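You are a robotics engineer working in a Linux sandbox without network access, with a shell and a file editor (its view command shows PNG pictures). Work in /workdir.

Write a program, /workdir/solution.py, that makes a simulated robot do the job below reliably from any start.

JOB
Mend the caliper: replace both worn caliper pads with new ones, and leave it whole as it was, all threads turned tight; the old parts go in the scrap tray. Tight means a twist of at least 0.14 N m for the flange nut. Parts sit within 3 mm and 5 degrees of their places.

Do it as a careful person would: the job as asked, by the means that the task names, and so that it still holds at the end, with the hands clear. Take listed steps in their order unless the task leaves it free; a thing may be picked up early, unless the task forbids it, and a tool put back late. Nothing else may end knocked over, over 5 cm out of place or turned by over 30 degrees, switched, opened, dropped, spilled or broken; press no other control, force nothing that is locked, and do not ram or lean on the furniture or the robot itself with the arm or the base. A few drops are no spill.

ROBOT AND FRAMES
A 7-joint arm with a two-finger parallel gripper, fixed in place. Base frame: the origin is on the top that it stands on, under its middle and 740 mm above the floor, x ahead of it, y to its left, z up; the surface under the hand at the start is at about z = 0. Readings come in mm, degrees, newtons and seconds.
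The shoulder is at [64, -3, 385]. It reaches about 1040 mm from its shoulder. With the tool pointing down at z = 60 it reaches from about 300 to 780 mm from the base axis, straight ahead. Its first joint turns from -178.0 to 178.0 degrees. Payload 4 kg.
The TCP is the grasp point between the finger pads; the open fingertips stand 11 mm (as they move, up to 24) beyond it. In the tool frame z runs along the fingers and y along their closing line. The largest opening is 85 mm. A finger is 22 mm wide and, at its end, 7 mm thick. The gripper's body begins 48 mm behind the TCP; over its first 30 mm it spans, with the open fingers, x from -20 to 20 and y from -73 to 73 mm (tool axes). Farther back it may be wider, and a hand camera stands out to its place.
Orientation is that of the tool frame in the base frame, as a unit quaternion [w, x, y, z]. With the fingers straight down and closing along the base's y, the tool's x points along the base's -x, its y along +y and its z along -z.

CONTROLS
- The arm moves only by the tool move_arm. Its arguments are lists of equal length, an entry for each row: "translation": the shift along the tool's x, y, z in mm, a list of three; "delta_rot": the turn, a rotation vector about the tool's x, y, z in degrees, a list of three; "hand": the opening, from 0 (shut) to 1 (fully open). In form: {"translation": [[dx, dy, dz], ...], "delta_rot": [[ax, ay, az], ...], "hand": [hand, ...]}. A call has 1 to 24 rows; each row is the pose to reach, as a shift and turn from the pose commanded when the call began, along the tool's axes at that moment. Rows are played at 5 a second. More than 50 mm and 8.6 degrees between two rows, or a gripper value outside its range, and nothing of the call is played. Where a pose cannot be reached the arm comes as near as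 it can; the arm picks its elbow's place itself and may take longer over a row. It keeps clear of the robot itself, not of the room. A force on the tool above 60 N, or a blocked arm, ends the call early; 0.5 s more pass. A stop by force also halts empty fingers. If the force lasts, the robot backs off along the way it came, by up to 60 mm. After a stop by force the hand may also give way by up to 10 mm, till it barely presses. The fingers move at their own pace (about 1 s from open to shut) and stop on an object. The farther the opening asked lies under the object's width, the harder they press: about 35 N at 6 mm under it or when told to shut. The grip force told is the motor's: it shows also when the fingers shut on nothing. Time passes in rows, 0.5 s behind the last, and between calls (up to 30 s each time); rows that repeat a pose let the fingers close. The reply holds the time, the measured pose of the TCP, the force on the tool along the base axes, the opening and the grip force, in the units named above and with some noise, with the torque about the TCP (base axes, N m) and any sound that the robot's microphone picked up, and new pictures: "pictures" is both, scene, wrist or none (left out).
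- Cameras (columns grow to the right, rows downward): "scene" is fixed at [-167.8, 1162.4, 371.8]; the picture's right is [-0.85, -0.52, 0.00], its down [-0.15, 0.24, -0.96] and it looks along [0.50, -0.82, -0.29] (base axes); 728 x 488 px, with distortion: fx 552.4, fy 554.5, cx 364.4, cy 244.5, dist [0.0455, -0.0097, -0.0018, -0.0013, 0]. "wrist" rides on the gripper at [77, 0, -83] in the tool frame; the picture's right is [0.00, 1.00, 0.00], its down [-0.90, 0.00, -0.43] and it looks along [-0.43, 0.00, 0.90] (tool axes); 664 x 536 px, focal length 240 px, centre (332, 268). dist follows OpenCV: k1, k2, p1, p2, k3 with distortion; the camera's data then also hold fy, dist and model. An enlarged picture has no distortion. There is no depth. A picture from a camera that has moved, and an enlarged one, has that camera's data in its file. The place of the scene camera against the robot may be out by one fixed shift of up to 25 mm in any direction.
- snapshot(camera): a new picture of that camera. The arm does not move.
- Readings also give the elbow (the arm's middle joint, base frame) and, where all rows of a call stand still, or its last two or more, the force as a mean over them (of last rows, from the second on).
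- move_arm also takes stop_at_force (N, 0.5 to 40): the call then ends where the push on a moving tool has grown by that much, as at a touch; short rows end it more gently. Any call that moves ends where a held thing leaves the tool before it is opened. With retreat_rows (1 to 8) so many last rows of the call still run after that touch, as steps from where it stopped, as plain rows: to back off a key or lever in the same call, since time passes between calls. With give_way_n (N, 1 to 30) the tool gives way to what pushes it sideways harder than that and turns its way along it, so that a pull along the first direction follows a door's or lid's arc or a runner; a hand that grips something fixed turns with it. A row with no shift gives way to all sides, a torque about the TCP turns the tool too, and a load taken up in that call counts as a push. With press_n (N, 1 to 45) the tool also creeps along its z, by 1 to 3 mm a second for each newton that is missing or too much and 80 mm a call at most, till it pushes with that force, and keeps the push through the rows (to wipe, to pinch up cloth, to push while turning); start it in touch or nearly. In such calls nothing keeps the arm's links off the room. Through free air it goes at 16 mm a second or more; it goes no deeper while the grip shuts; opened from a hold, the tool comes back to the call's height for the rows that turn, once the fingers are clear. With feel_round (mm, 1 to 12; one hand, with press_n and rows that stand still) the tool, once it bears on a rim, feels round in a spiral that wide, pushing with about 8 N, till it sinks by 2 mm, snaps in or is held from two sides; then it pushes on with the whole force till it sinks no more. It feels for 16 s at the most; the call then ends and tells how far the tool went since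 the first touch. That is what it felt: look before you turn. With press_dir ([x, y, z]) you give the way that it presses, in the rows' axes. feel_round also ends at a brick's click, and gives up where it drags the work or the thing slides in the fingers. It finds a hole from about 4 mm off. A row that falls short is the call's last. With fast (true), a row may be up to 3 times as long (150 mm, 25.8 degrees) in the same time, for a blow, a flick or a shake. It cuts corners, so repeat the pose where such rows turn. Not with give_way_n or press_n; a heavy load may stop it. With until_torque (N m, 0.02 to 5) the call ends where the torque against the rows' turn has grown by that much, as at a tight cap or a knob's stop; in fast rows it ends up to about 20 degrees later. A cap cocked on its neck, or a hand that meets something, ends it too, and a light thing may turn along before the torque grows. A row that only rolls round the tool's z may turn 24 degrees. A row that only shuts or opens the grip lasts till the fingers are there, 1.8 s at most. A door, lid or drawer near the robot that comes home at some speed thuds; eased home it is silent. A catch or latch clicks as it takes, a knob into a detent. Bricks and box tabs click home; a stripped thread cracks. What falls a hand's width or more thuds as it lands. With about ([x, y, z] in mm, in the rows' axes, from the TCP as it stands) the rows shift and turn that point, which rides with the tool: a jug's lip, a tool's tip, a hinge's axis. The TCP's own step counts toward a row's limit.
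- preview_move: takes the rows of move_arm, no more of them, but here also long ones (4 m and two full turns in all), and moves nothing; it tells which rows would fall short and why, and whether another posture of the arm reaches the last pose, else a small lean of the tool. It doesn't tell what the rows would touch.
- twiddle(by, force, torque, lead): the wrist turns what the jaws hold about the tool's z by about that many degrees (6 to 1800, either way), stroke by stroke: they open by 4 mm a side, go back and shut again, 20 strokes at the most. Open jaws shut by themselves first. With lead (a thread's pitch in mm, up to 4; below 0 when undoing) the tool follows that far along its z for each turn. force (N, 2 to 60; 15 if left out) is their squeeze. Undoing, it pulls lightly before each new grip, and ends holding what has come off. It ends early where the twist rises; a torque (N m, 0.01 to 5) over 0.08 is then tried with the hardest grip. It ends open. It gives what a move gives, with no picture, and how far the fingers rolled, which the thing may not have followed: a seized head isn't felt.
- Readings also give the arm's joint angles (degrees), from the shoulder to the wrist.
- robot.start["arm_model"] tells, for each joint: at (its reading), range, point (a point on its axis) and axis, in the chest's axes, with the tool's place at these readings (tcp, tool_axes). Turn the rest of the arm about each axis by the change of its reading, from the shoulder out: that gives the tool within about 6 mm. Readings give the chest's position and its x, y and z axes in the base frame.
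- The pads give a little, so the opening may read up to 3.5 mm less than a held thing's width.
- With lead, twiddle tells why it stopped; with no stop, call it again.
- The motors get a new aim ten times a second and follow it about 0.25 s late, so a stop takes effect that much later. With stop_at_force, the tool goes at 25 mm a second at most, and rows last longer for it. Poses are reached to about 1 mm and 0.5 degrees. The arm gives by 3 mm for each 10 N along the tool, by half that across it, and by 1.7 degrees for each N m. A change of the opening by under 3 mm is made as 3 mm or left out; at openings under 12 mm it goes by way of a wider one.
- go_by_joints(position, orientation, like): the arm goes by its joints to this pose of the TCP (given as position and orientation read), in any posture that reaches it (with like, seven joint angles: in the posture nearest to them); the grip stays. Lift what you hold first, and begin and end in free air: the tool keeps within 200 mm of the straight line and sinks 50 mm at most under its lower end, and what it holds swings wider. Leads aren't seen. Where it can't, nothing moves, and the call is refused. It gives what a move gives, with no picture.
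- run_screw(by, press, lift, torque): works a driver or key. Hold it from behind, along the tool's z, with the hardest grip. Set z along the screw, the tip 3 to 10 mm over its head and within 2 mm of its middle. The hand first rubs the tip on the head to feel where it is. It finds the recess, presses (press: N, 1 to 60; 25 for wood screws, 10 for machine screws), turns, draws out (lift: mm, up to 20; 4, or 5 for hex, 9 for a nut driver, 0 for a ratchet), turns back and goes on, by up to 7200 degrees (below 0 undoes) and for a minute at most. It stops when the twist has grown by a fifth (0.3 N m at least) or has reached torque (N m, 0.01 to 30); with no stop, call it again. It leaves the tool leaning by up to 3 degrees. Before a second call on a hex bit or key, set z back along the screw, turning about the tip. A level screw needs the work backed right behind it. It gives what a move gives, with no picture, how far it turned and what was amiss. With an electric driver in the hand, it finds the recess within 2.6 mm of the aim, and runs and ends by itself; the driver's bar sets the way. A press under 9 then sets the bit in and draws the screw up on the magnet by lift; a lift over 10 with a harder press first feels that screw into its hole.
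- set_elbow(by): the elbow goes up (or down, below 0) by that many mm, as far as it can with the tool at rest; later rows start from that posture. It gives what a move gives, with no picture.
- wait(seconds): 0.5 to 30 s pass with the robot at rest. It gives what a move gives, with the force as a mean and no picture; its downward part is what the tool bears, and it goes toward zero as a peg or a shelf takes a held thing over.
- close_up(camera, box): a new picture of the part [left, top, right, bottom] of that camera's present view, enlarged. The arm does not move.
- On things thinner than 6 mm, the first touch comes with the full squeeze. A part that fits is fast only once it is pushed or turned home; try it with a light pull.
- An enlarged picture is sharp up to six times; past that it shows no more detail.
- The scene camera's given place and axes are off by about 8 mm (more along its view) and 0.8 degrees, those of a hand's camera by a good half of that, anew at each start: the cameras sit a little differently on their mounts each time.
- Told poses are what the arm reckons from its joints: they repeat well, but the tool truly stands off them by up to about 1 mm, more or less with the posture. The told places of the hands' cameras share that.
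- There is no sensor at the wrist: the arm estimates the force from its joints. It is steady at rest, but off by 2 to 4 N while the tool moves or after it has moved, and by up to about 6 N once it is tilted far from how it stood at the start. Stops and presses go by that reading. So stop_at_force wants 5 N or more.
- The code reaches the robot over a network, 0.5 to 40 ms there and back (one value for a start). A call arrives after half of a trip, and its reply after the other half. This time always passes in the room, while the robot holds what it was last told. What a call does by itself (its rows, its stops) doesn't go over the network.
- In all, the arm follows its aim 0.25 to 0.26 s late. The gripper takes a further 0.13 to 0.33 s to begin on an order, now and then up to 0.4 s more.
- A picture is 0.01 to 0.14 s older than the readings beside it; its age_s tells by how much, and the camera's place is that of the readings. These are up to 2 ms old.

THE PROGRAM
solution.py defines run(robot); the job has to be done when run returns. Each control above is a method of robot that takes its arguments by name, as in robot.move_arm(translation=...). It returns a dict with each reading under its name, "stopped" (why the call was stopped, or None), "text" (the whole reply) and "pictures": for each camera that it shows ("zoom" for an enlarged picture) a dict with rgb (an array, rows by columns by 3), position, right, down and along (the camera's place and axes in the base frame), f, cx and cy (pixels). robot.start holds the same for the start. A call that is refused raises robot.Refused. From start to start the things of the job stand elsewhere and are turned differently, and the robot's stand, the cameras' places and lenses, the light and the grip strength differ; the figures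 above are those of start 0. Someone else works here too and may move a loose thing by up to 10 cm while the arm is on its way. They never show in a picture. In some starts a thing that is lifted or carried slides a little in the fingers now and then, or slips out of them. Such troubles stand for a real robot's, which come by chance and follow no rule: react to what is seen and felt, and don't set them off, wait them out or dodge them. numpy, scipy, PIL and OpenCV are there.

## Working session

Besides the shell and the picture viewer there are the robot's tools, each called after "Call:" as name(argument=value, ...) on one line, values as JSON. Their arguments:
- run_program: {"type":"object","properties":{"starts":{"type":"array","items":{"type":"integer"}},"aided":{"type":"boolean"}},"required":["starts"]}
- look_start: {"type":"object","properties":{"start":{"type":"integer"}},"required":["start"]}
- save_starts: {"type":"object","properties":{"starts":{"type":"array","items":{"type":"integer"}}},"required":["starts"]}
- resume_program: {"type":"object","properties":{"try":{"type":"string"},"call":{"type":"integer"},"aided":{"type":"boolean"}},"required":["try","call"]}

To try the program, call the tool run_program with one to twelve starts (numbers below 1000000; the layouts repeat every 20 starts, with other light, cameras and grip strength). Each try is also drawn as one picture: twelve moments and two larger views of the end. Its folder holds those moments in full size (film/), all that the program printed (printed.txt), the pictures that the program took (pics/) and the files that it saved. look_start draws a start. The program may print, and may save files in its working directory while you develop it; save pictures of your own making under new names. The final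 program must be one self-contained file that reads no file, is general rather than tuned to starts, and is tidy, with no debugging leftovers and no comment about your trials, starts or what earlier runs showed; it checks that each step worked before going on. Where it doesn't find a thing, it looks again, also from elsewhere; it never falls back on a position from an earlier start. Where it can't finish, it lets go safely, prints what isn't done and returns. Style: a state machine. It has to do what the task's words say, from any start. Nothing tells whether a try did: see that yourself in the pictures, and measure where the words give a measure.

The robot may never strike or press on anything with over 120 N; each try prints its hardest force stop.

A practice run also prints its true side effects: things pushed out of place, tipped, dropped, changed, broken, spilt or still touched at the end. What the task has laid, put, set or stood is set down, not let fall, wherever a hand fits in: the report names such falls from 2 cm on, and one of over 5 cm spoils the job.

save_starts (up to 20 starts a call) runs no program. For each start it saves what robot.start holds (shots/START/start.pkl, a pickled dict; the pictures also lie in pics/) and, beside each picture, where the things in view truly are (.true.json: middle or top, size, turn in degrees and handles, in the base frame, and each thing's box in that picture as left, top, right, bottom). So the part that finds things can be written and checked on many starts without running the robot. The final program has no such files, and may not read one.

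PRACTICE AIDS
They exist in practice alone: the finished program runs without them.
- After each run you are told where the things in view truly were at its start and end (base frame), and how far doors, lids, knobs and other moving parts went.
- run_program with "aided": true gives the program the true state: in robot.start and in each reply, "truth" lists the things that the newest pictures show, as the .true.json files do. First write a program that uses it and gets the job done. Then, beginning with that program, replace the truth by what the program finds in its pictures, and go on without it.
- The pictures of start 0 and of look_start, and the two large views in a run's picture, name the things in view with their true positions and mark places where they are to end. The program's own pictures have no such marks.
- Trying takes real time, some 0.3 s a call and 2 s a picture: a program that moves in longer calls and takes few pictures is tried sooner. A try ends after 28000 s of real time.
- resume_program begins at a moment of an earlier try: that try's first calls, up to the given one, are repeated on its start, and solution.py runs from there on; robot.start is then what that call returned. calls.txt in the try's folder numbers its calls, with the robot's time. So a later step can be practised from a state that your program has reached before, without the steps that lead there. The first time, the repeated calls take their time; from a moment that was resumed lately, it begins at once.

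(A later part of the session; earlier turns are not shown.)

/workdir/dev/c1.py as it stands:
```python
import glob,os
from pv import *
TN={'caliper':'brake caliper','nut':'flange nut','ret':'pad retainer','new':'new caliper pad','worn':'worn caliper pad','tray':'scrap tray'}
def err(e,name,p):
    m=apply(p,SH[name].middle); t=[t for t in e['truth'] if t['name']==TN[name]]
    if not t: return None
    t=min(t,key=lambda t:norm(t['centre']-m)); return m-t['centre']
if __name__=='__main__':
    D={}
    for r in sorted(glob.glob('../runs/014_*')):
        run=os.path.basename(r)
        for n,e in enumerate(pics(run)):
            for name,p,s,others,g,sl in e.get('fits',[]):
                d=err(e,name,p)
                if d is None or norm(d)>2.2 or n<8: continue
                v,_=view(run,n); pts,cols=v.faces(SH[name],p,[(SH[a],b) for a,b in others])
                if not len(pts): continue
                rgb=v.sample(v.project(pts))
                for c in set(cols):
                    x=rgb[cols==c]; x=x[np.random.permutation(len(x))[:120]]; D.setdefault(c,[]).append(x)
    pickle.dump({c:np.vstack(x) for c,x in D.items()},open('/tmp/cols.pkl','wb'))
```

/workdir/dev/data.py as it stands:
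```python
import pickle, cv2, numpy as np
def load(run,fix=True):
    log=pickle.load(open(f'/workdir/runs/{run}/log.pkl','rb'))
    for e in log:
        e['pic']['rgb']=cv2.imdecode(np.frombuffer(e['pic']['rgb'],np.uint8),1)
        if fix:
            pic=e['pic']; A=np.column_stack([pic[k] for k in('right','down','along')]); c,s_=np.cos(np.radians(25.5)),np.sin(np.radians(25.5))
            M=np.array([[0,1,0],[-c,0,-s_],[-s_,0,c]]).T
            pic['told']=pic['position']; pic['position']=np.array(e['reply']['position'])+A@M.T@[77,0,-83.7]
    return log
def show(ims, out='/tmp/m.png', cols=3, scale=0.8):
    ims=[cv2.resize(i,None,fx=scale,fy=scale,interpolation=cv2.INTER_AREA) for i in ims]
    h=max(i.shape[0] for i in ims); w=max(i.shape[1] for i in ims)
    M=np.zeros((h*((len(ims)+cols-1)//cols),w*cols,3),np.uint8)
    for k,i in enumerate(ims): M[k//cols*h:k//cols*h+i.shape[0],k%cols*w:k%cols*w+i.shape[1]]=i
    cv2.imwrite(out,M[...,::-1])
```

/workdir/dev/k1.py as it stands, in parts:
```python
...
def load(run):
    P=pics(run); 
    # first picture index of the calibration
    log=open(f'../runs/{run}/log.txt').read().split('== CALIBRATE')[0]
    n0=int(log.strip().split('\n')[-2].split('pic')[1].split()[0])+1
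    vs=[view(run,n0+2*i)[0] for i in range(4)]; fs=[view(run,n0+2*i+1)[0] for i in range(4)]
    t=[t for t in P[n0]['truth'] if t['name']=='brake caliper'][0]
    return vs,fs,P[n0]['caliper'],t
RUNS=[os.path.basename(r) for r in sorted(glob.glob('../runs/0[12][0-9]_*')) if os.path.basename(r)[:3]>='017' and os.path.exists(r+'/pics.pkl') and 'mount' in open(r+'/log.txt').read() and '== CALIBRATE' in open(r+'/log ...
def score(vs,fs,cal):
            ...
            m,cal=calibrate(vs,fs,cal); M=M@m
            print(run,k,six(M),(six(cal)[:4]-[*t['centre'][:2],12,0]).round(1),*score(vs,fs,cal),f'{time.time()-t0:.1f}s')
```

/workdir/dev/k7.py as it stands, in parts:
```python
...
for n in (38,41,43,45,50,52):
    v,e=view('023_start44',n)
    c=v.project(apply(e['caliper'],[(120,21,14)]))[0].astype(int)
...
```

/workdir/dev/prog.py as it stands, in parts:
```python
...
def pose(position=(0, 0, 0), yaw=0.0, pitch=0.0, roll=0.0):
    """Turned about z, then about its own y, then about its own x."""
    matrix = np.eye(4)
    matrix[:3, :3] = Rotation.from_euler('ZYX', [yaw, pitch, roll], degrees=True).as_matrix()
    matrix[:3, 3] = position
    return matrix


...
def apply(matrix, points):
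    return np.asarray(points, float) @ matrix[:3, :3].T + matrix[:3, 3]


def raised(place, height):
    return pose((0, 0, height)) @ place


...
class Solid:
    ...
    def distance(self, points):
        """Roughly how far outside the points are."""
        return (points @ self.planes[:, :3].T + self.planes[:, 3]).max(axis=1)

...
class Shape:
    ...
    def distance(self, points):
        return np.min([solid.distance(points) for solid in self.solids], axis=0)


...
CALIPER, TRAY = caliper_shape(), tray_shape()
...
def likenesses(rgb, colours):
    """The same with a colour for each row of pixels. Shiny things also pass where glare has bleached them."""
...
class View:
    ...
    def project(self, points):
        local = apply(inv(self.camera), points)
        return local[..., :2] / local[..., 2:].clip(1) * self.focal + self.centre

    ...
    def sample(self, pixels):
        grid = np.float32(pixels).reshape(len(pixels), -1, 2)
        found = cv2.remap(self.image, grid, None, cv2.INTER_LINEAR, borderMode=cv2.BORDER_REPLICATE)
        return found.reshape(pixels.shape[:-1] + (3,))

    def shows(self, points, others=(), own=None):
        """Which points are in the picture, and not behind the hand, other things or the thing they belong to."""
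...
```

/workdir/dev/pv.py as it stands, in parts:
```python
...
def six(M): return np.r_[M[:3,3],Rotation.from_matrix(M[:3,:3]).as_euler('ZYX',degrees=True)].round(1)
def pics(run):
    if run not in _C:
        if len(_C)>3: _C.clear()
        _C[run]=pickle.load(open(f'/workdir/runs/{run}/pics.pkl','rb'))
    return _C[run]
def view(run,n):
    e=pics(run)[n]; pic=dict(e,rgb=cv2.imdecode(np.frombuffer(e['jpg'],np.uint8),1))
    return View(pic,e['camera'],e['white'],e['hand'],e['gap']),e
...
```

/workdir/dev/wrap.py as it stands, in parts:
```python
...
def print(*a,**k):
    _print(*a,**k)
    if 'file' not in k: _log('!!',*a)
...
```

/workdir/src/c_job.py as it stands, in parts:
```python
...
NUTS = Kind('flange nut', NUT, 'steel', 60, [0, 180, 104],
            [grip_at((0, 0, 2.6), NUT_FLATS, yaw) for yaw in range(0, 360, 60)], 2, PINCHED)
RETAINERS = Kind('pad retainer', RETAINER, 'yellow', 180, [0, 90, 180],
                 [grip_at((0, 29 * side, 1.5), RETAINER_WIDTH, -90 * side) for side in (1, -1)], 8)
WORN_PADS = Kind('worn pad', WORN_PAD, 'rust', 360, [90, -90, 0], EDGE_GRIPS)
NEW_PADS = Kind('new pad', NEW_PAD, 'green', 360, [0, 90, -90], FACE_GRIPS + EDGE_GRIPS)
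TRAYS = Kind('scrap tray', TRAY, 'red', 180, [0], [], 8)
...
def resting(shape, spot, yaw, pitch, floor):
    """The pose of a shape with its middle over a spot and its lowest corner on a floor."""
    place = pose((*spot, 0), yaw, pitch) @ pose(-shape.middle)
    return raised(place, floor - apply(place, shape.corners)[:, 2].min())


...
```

View /tmp/m.png

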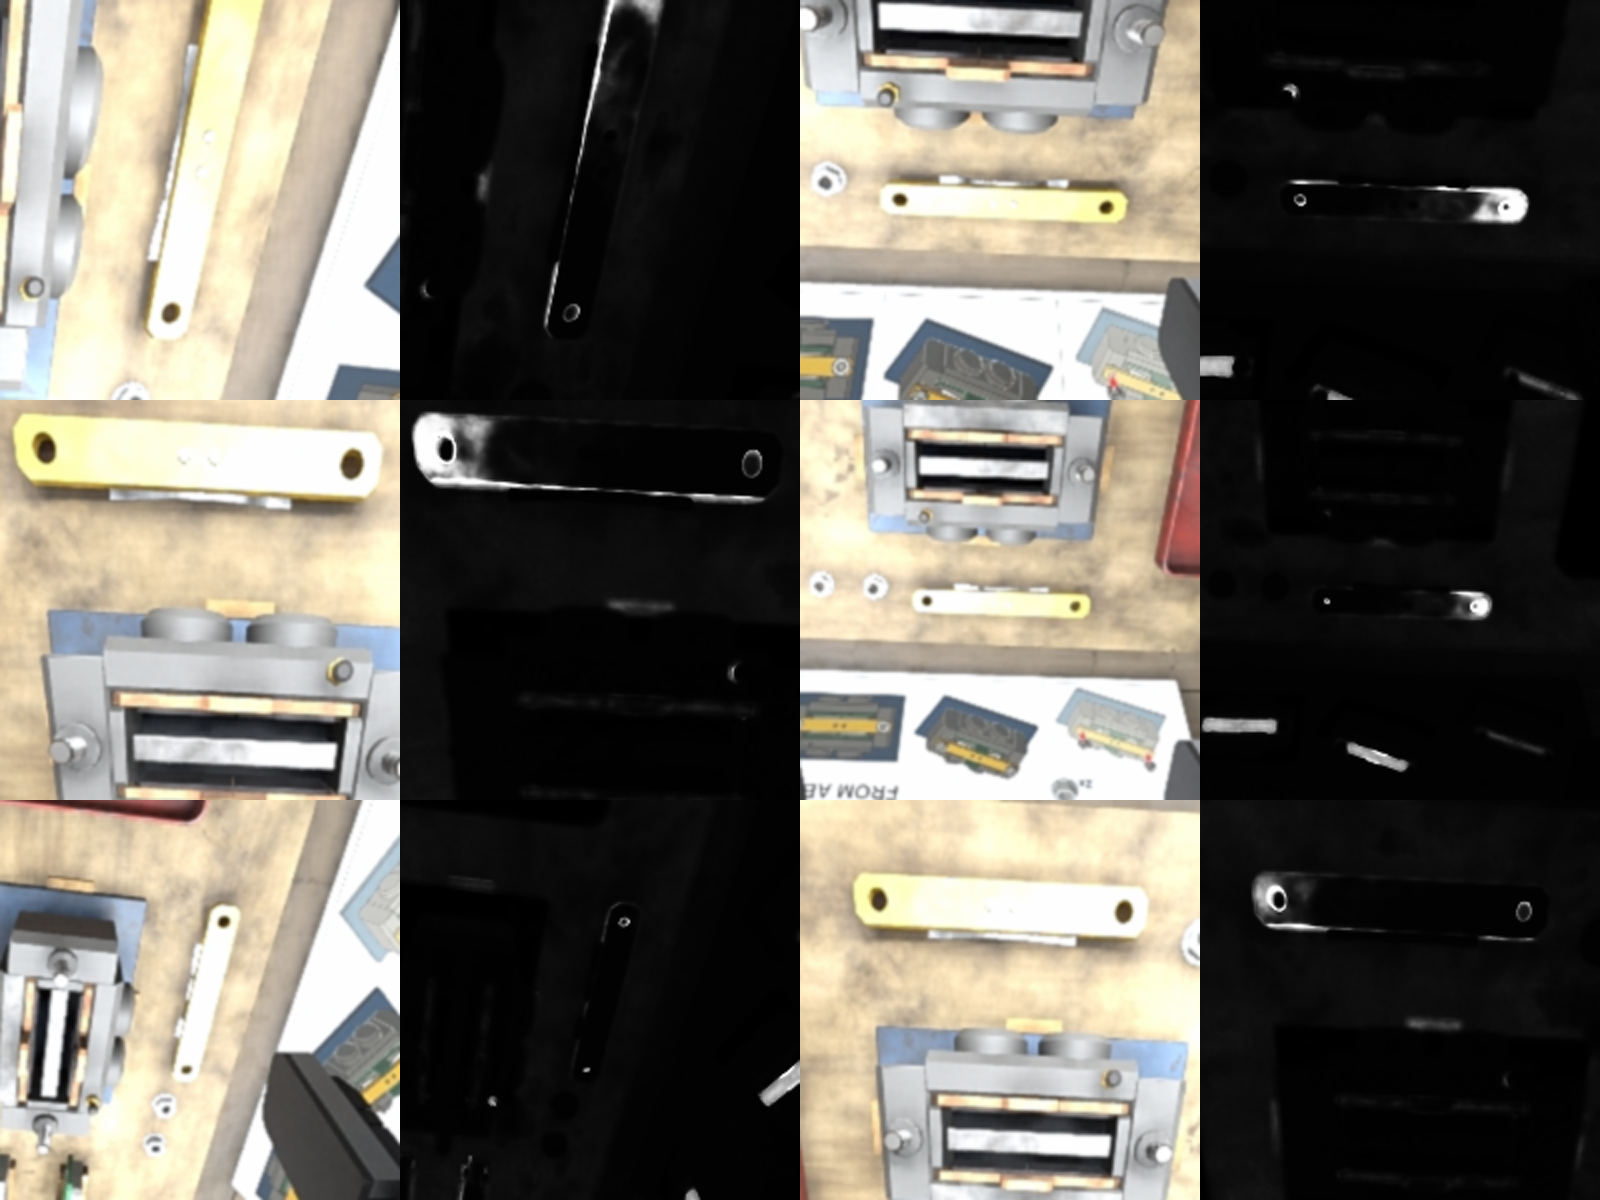

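```bash
cd /workdir/dev && cat > s1.py <<'E'
import glob,os,time,sys
from pv import *
from c1 import err,TN
from scipy.signal import correlate
from scipy.ndimage import maximum_filter
KINDS={'nut':NUTS,'ret':RETAINERS,'new':NEW_PADS,'worn':WORN_PADS,'tray':TRAYS}

def outline_matches(view, shape, postures, frame, C=0.05, BL=0.8):
    pitch = max(np.ptp(shape.corners, axis=0).max() / 55, 1.5)
    grid = np.mgrid[-190:210:pitch, -420:420:pitch, 0:1][..., 0].transpose(1, 2, 0)

    @lru_cache(maxsize=None)
    def edges_at(height):
        points = apply(raised(frame, height), grid)
        rgb = np.log(view.sample(view.project(points)) + 20)
        slopes = np.gradient(rgb, axis=0) + 1j * np.gradient(rgb, axis=1)
        field = (slopes ** 2).sum(axis=2) / ((np.abs(slopes) ** 2).sum(axis=2) + C ** 2)
        return np.complex64(field * shown)

    shown = view.shows(apply(frame, grid).reshape(-1, 3)).reshape(grid.shape[:2])
    best, owner = np.zeros(grid.shape[:2]), np.zeros(grid.shape[:2], int)
    for index, posture in enumerate(postures):
        points = apply(posture, shape.edges[:, 0])
        tangent, first, second = (shape.edges[:, 1:] @ posture[:3, :3].T).transpose(1, 0, 2)
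        upper = (first[:, 2] > 0.9) != (second[:, 2] > 0.9)
        levels, score = np.round(points[:, 2] / 4) * 4, 0
        for height in np.unique(levels[upper]):
            here, kernel = upper & (levels == height), np.zeros((61, 61), np.complex64)
            np.add.at(kernel, tuple(np.round(points[here, :2] / pitch).astype(int).T + 30), -(tangent[here, :2] @ (1, 1j)) ** 2)
            score = score + correlate(edges_at(height), kernel, 'same', 'fft').real / upper.sum()
        owner[score > best], best = index, np.maximum(best, score)
    peaks = np.argwhere((best == maximum_filter(best, 7)) & (best > 0.15))
    return [(best[i, j], frame @ pose(grid[i, j]) @ postures[owner[i, j]]) for i, j in sorted(peaks, key=lambda p: -best[tuple(p)])]

def cases():
    for r in sorted(glob.glob('../runs/0[12][0-9]_*')):
        run=os.path.basename(r)
        if run[:3]<'017' or not os.path.exists(r+'/pics.pkl'): continue
        for n,e in enumerate(pics(run)):
            if abs(e['f']-240)<30 and n>17 and e.get('truth') and e['caliper'] is not None: yield run,n
if __name__=='__main__':
    import collections
    C=list(cases()); print(len(C),collections.Counter(r for r,n in C))
    pickle.dump(C,open('/tmp/cases.pkl','wb'))
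    v,e=view('023_start44',41); print(e['truth'])
    for name,k in KINDS.items():
        t0=time.time()
        P=[resting(k.shape,(0,0),yaw,p,0) for p in k.postures for yaw in range(0,k.period,4)]
        M=outline_matches(v,k.shape,P,e['caliper'])
        print(name,f'{time.time()-t0:.1f}s',len(M))
        for s,p in M[:5]: print('   ',round(float(s),2),six(inv(e['caliper'])@p),err(e,name,p).round(0))
E
python3 s1.py | cut -c1-1500
```

```text
124 Counter({'023_start44': 47, '023_start45': 4, '023_start58': 4, '017_start11': 3, '017_start13': 3, '017_start15': 3, '017_start17': 3, '017_start2': 3, '017_start21': 3, '017_start32': 3, '017_start35': 3, '017_start4': 3, '017_start44': 3, '017_start47': 3, '017_start9': 3, '018_start17': 3, '018_start32': 3, '021_start13': 3, '021_start15': 3, '023_start21': 3, '023_start28': 3, '023_start46': 3, '023_start47': 3, '023_start49': 3, '023_start53': 3, '023_start57': 3})
[{'name': 'pad retainer', 'centre': [346.0, 552.0, 19.0], 'size': [166.0, 26.0, 14.0], 'yaw': -90.0, 'tilt': 0, 'foot_top_z': [12.0, 26.0]}, {'name': 'new caliper pad', 'centre': [185.0, 300.0, 45.0], 'size': [110.0, 16.0, 66.0], 'yaw': -90.0, 'tilt': 0, 'foot_top_z': [12.0, 78.0]}, {'name': 'new caliper pad', 'centre': [260.0, 300.0, 45.0], 'size': [110.0, 16.0, 66.0], 'yaw': -90.0, 'tilt': 0, 'foot_top_z': [12.0, 78.0]}, {'name': 'flange nut', 'centre': [337.0, 381.0, 18.0], 'size': [22.0, 22.0, 11.0], 'yaw': 29.0, 'tilt': 0, 'foot_top_z': [12.0, 23.0]}, {'name': 'flange nut', 'centre': [338.0, 432.0, 18.0], 'size': [22.0, 22.0, 11.0], 'yaw': 30.0, 'tilt': 0, 'foot_top_z': [12.0, 23.0]}, {'name': 'worn caliper pad', 'centre': [206.0, 530.0, 73.0], 'size': [110.0, 8.0, 66.0], 'yaw': -90.0, 'tilt': 0, 'foot_top_z': [40.0, 106.0]}, {'name': 'worn caliper pad',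 'centre': [244.0, 530.0, 73.0], 'size': [110.0, 8.0, 66.0], 'yaw': 90.0, 'tilt': 0, 'foot_top_z': [40.0, 106.0]}, {'name': 'scrap', 'top': [225.0, 780.0, 16.0], 'size': [174.0, 164.0], 'yaw': -90.0}, {'name': 'brake caliper', 'centre': [225.0, 530.0, 63.0], 'size': [200.0, 120.0, 102.0], 'yaw': -90.0, 'tilt': 0, 'foot_top_z': [12.0, 114.0]}, {'name': 'caliper board', 'centre': [255.0, 530.0, 13.0], 'size': [720.0, 280.0, 26.0], 'yaw': -90.0, 'tilt': 0, 'foot_top_z': [0.0, 26.0]}, {'name': 'caliper leaflet', 'centre': [529.0, 534.0, 133.0], 'size': [420.0, 193.0, 265.0], 'yaw': -89.0, 'tilt': 0, 'foot_top_z': [0.0, 265.0]
nut 0.8s 1238
    0.71 [ 108.5  -96.    10.8 -176.     0.  -180. ] [-4.  2. -1.]
    0.7 [ 120.5   96.    10.8 -172.     0.  -180. ] [  7. 194.  -1.]
    0.68 [ 122.   -52.5   10.8 -172.     0.  -180. ] [ 9. 45. -1.]
    0.66 [  19.3   64.5   12.1 -180.    76.  -180. ] [-89. 162.   5.]
    0.66 [ 108.5 -144.    10.8 -176.     0.  -180. ] [-3.  5. -1.]
ret 0.3s 201
    0.87 [ 80.6 259.1  13.    0.   90.    0. ] [-39. 237.   6.]
    0.84 [180.2   8.6  13.    0.   90.    0. ] [ 60. -14.   6.]
    0.83 [-91.4 259.1  13.    0.   90.    0. ] [-211.  237.    6.]
    0.83 [  0.1 149.4  13.   88.   90.    0. ] [-121.  128.    6.]
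    0.83 [177.2 -18.6  13.    0.   90.    0. ] [ 57. -41.   6.]<sys>:0: UserWarning: Gimbal lock detected. Setting third angle to zero since it is not possible to uniquely determine all angles.
Traceback (most recent call last):
  File "/workdir/dev/s1.py", line 49, in <module>
    M=outline_matches(v,k.shape,P,e['caliper'])
  File "/workdir/dev/s1.py", line 29, in outline_matches
    np.add.at(kernel, tuple(np.round(points[here, :2] / pitch).astype(int).T + 30), -(tangent[here, :2] @ (1, 1j)) ** 2)
    ~~~~~~~~~^^^^^^^^^^^^^^^^^^^^^^^^^^^^^^^^^^^^^^^^^^^^^^^^^^^^^^^^^^^^^^^^^^^^^^^^^^^^^^^^^^^^^^^^^^^^^^^^^^^^^^^^^^^
IndexError: index 61 is out of bounds for axis 0 with size 61
```

```bash
cd /workdir/dev && cat > s2.py <<'E'
import glob,os,time,sys,warnings; warnings.simplefilter('ignore')
from pv import *
from c1 import err,TN
from scipy.signal import correlate
from scipy.ndimage import maximum_filter
KINDS={'nut':NUTS._replace(postures=[0]),'ret':RETAINERS._replace(postures=[0]),'new':NEW_PADS,'worn':WORN_PADS._replace(postures=[90,-90]),'tray':TRAYS}

def outline_matches(view, shape, postures, frame, C=0.1, W=0.0):
    pitch = max(np.ptp(shape.corners, axis=0).max() / 55, 1.5)
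    grid = np.mgrid[-190:210:pitch, -420:420:pitch, 0:1][..., 0].transpose(1, 2, 0)
    shown = view.shows(apply(frame, grid).reshape(-1, 3)).reshape(grid.shape[:2])

    @lru_cache(maxsize=None)
    def edges_at(height,colour):
        rgb = view.sample(view.project(apply(raised(frame, height), grid)))
        slopes = np.gradient(np.log(rgb+20), axis=0) + 1j * np.gradient(np.log(rgb+20), axis=1)
        field = (slopes ** 2).sum(axis=2) / ((np.abs(slopes) ** 2).sum(axis=2) + C ** 2)
        match = likenesses(rgb,np.array([colour]*len(rgb)))
        gate = cv2.dilate(match,np.ones((5,5)))
        return np.complex64(field * shown*(1-W+W*gate))

    best, owner = np.zeros(grid.shape[:2]), np.zeros(grid.shape[:2], int)
    for index, posture in enumerate(postures):
        points = apply(posture, shape.edges[:, 0])
        tangent, first, second = (shape.edges[:, 1:] @ posture[:3, :3].T).transpose(1, 0, 2)
        upper = (first[:, 2] > 0.9) != (second[:, 2] > 0.9)
        levels, score = np.round(points[:, 2] / 4) * 4, 0
        for height in np.unique(levels[upper]):
            here, kernel = upper & (levels == height), np.zeros((91, 91), np.complex64)
            np.add.at(kernel, tuple(np.round(points[here, :2] / pitch).astype(int).T + 45), -(tangent[here, :2] @ (1, 1j)) ** 2)
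            score = score + correlate(edges_at(height,shape.solids[0].colour), kernel, 'same', 'fft').real / upper.sum()
        owner[score > best], best = index, np.maximum(best, score)
    peaks = np.argwhere((best == maximum_filter(best, 7)) & (best > 0.1))
    return [(best[i, j], frame @ pose(grid[i, j]) @ postures[owner[i, j]]) for i, j in sorted(peaks, key=lambda p: -best[tuple(p)])]

def evaluate(run,n,name,**kw):
    v,e=view(run,n); k=KINDS[name]; cal=e['caliper']
    T=[t for t in e['truth'] if t['name']==TN[name] and t['foot_top_z'][0]<17]
    T=[t for t in T if v.shows(np.array(t['centre'])+[[0,0,0],[0,t['size'][0]*.4,0],[0,-t['size'][0]*.4,0]],[(CALIPER,cal)]).all()]
    if not T: return None
    P=[resting(k.shape,(0,0),yaw,p,0) for p in k.postures for yaw in range(0,k.period,4)]
    M=outline_matches(v,k.shape,P,cal,**kw)
    M=[(s,p) for s,p in M[:60] if CALIPER.distance(apply(inv(cal)@p,k.shape.skin[::5])).min()>-4 and v.shows(apply(p,k.shape.corners),[(CALIPER,cal)]).mean()>.3]
    D=np.array([[norm(apply(p,k.shape.middle)-t['centre']) for t in T] for s,p in M]).reshape(-1,len(T))
    out=[]
    for j in range(len(T)):
        i=np.flatnonzero(D[:,j]<11)
        out.append((i[0],M[i[0]][0],D[i[0],j]) if len(i) else (99,0,0))
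    false=[s for (s,p),d in zip(M,D) if d.min()>40]
    return out,max(false,default=0)
if __name__=='__main__':
    C=pickle.load(open('/tmp/cases.pkl','rb'))
    C=[c for c in C if c[0]!='023_start44' or c[1]<56]
    for name in sys.argv[1].split(','):
        for kw in (dict(C=.1,W=0),dict(C=.2,W=0),dict(C=.1,W=.8),dict(C=.2,W=.8)):
            t0=time.time(); R=[evaluate(r,n,name,**kw) for r,n in (C if name in('nut','ret') else C[::4])]; R=[r for r in R if r]
            print(name,kw,f'{(time.time()-t0)/len(R):.1f}s','ranks',[int(o[0]) for r in R for o in r[0]],'true min %.2f false max %.2f'%(min(o[1] for r in R for o in r[0]),max(r[1] for r in R)),flush=True)
E
(OMP_NUM_THREADS=1 python3 s2.py nut,ret,tray > /tmp/a.txt 2>&1 &  OMP_NUM_THREADS=1 timeout 500 python3 s2.py new > /tmp/b.txt 2>&1; wait); cat /tmp/a.txt /tmp/b.txt | cut -c1-300
```

```text
nut {'C': 0.1, 'W': 0} 0.6s ranks [3, 1, 1, 0, 1, 0, 1, 0, 1, 0, 5, 3, 1, 0, 1, 0, 0] true min 0.26 false max 0.45
nut {'C': 0.2, 'W': 0} 0.5s ranks [3, 2, 1, 0, 1, 0, 4, 0, 3, 0, 11, 18, 1, 0, 3, 0, 0] true min 0.13 false max 0.34
nut {'C': 0.1, 'W': 0.8} 0.6s ranks [2, 0, 1, 0, 1, 0, 1, 0, 1, 0, 3, 2, 1, 0, 1, 0, 0] true min 0.26 false max 0.44
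nut {'C': 0.2, 'W': 0.8} 0.6s ranks [3, 1, 1, 0, 1, 0, 2, 0, 2, 0, 2, 7, 1, 0, 2, 0, 0] true min 0.13 false max 0.34
ret {'C': 0.1, 'W': 0} 0.4s ranks [0, 0, 0, 0, 0] true min 0.65 false max 0.58
ret {'C': 0.2, 'W': 0} 0.4s ranks [0, 0, 0, 0, 0] true min 0.49 false max 0.43
ret {'C': 0.1, 'W': 0.8} 0.4s ranks [0, 0, 0, 0, 0] true min 0.55 false max 0.38
ret {'C': 0.2, 'W': 0.8} 0.4s ranks [0, 0, 0, 0, 0] true min 0.41 false max 0.27
tray {'C': 0.1, 'W': 0} 0.3s ranks [0, 0, 0, 0, 0, 0, 0, 0, 0, 0, 0, 0, 0, 0, 0, 0, 0, 0, 0, 0] true min 0.67 false max 0.45
tray {'C': 0.2, 'W': 0} 0.3s ranks [0, 1, 0, 0, 0, 0, 0, 0, 0, 0, 0, 0, 0, 0, 0, 0, 0, 0, 0, 0] true min 0.46 false max 0.35
tray {'C': 0.1, 'W': 0.8} 0.2s ranks [0, 0, 0, 0, 0, 0, 0, 0, 0, 0, 0, 0, 0, 0, 0, 0, 0, 0, 0, 0] true min 0.66 false max 0.26
tray {'C': 0.2, 'W': 0.8} 0.2s ranks [0, 0, 0, 0, 0, 0, 0, 0, 0, 0, 0, 0, 0, 0, 0, 0, 0, 0, 0, 0] true min 0.46 false max 0.20
new {'C': 0.1, 'W': 0} 1.9s ranks [0, 3, 0, 1, 0, 1, 0, 1, 4, 5, 2, 10, 0, 6, 0, 6, 0, 12, 1, 0, 1, 8, 2, 1, 1, 4, 0, 5, 3, 8, 0, 1, 0, 1, 0, 10, 0, 2, 0, 1, 0, 1] true min 0.46 false max 0.62
new {'C': 0.2, 'W': 0} 1.9s ranks [0, 3, 2, 4, 0, 2, 0, 6, 21, 32, 2, 11, 3, 29, 0, 37, 4, 99, 1, 2, 3, 11, 2, 8, 11, 30, 7, 23, 30, 99, 0, 14, 3, 4, 3, 99, 0, 2, 0, 2, 18, 21] true min 0.00 false max 0.46
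new {'C': 0.1, 'W': 0.8} 1.6s ranks [0, 1, 1, 0, 0, 1, 0, 1, 0, 1, 0, 1, 0, 1, 0, 2, 0, 2, 1, 0, 0, 1, 1, 0, 0, 1, 0, 2, 0, 3, 0, 2, 1, 0, 0, 2, 0, 1, 0, 1, 1, 0] true min 0.33 false max 0.29
new {'C': 0.2, 'W': 0.8} 1.6s ranks [0, 1, 0, 2, 2, 0, 0, 3, 1, 0, 0, 1, 0, 1, 1, 2, 0, 2, 1, 0, 0, 1, 0, 2, 0, 1, 0, 2, 0, 2, 0, 2, 2, 0, 0, 2, 0, 2, 0, 4, 1, 0] true min 0.18 false max 0.23
```

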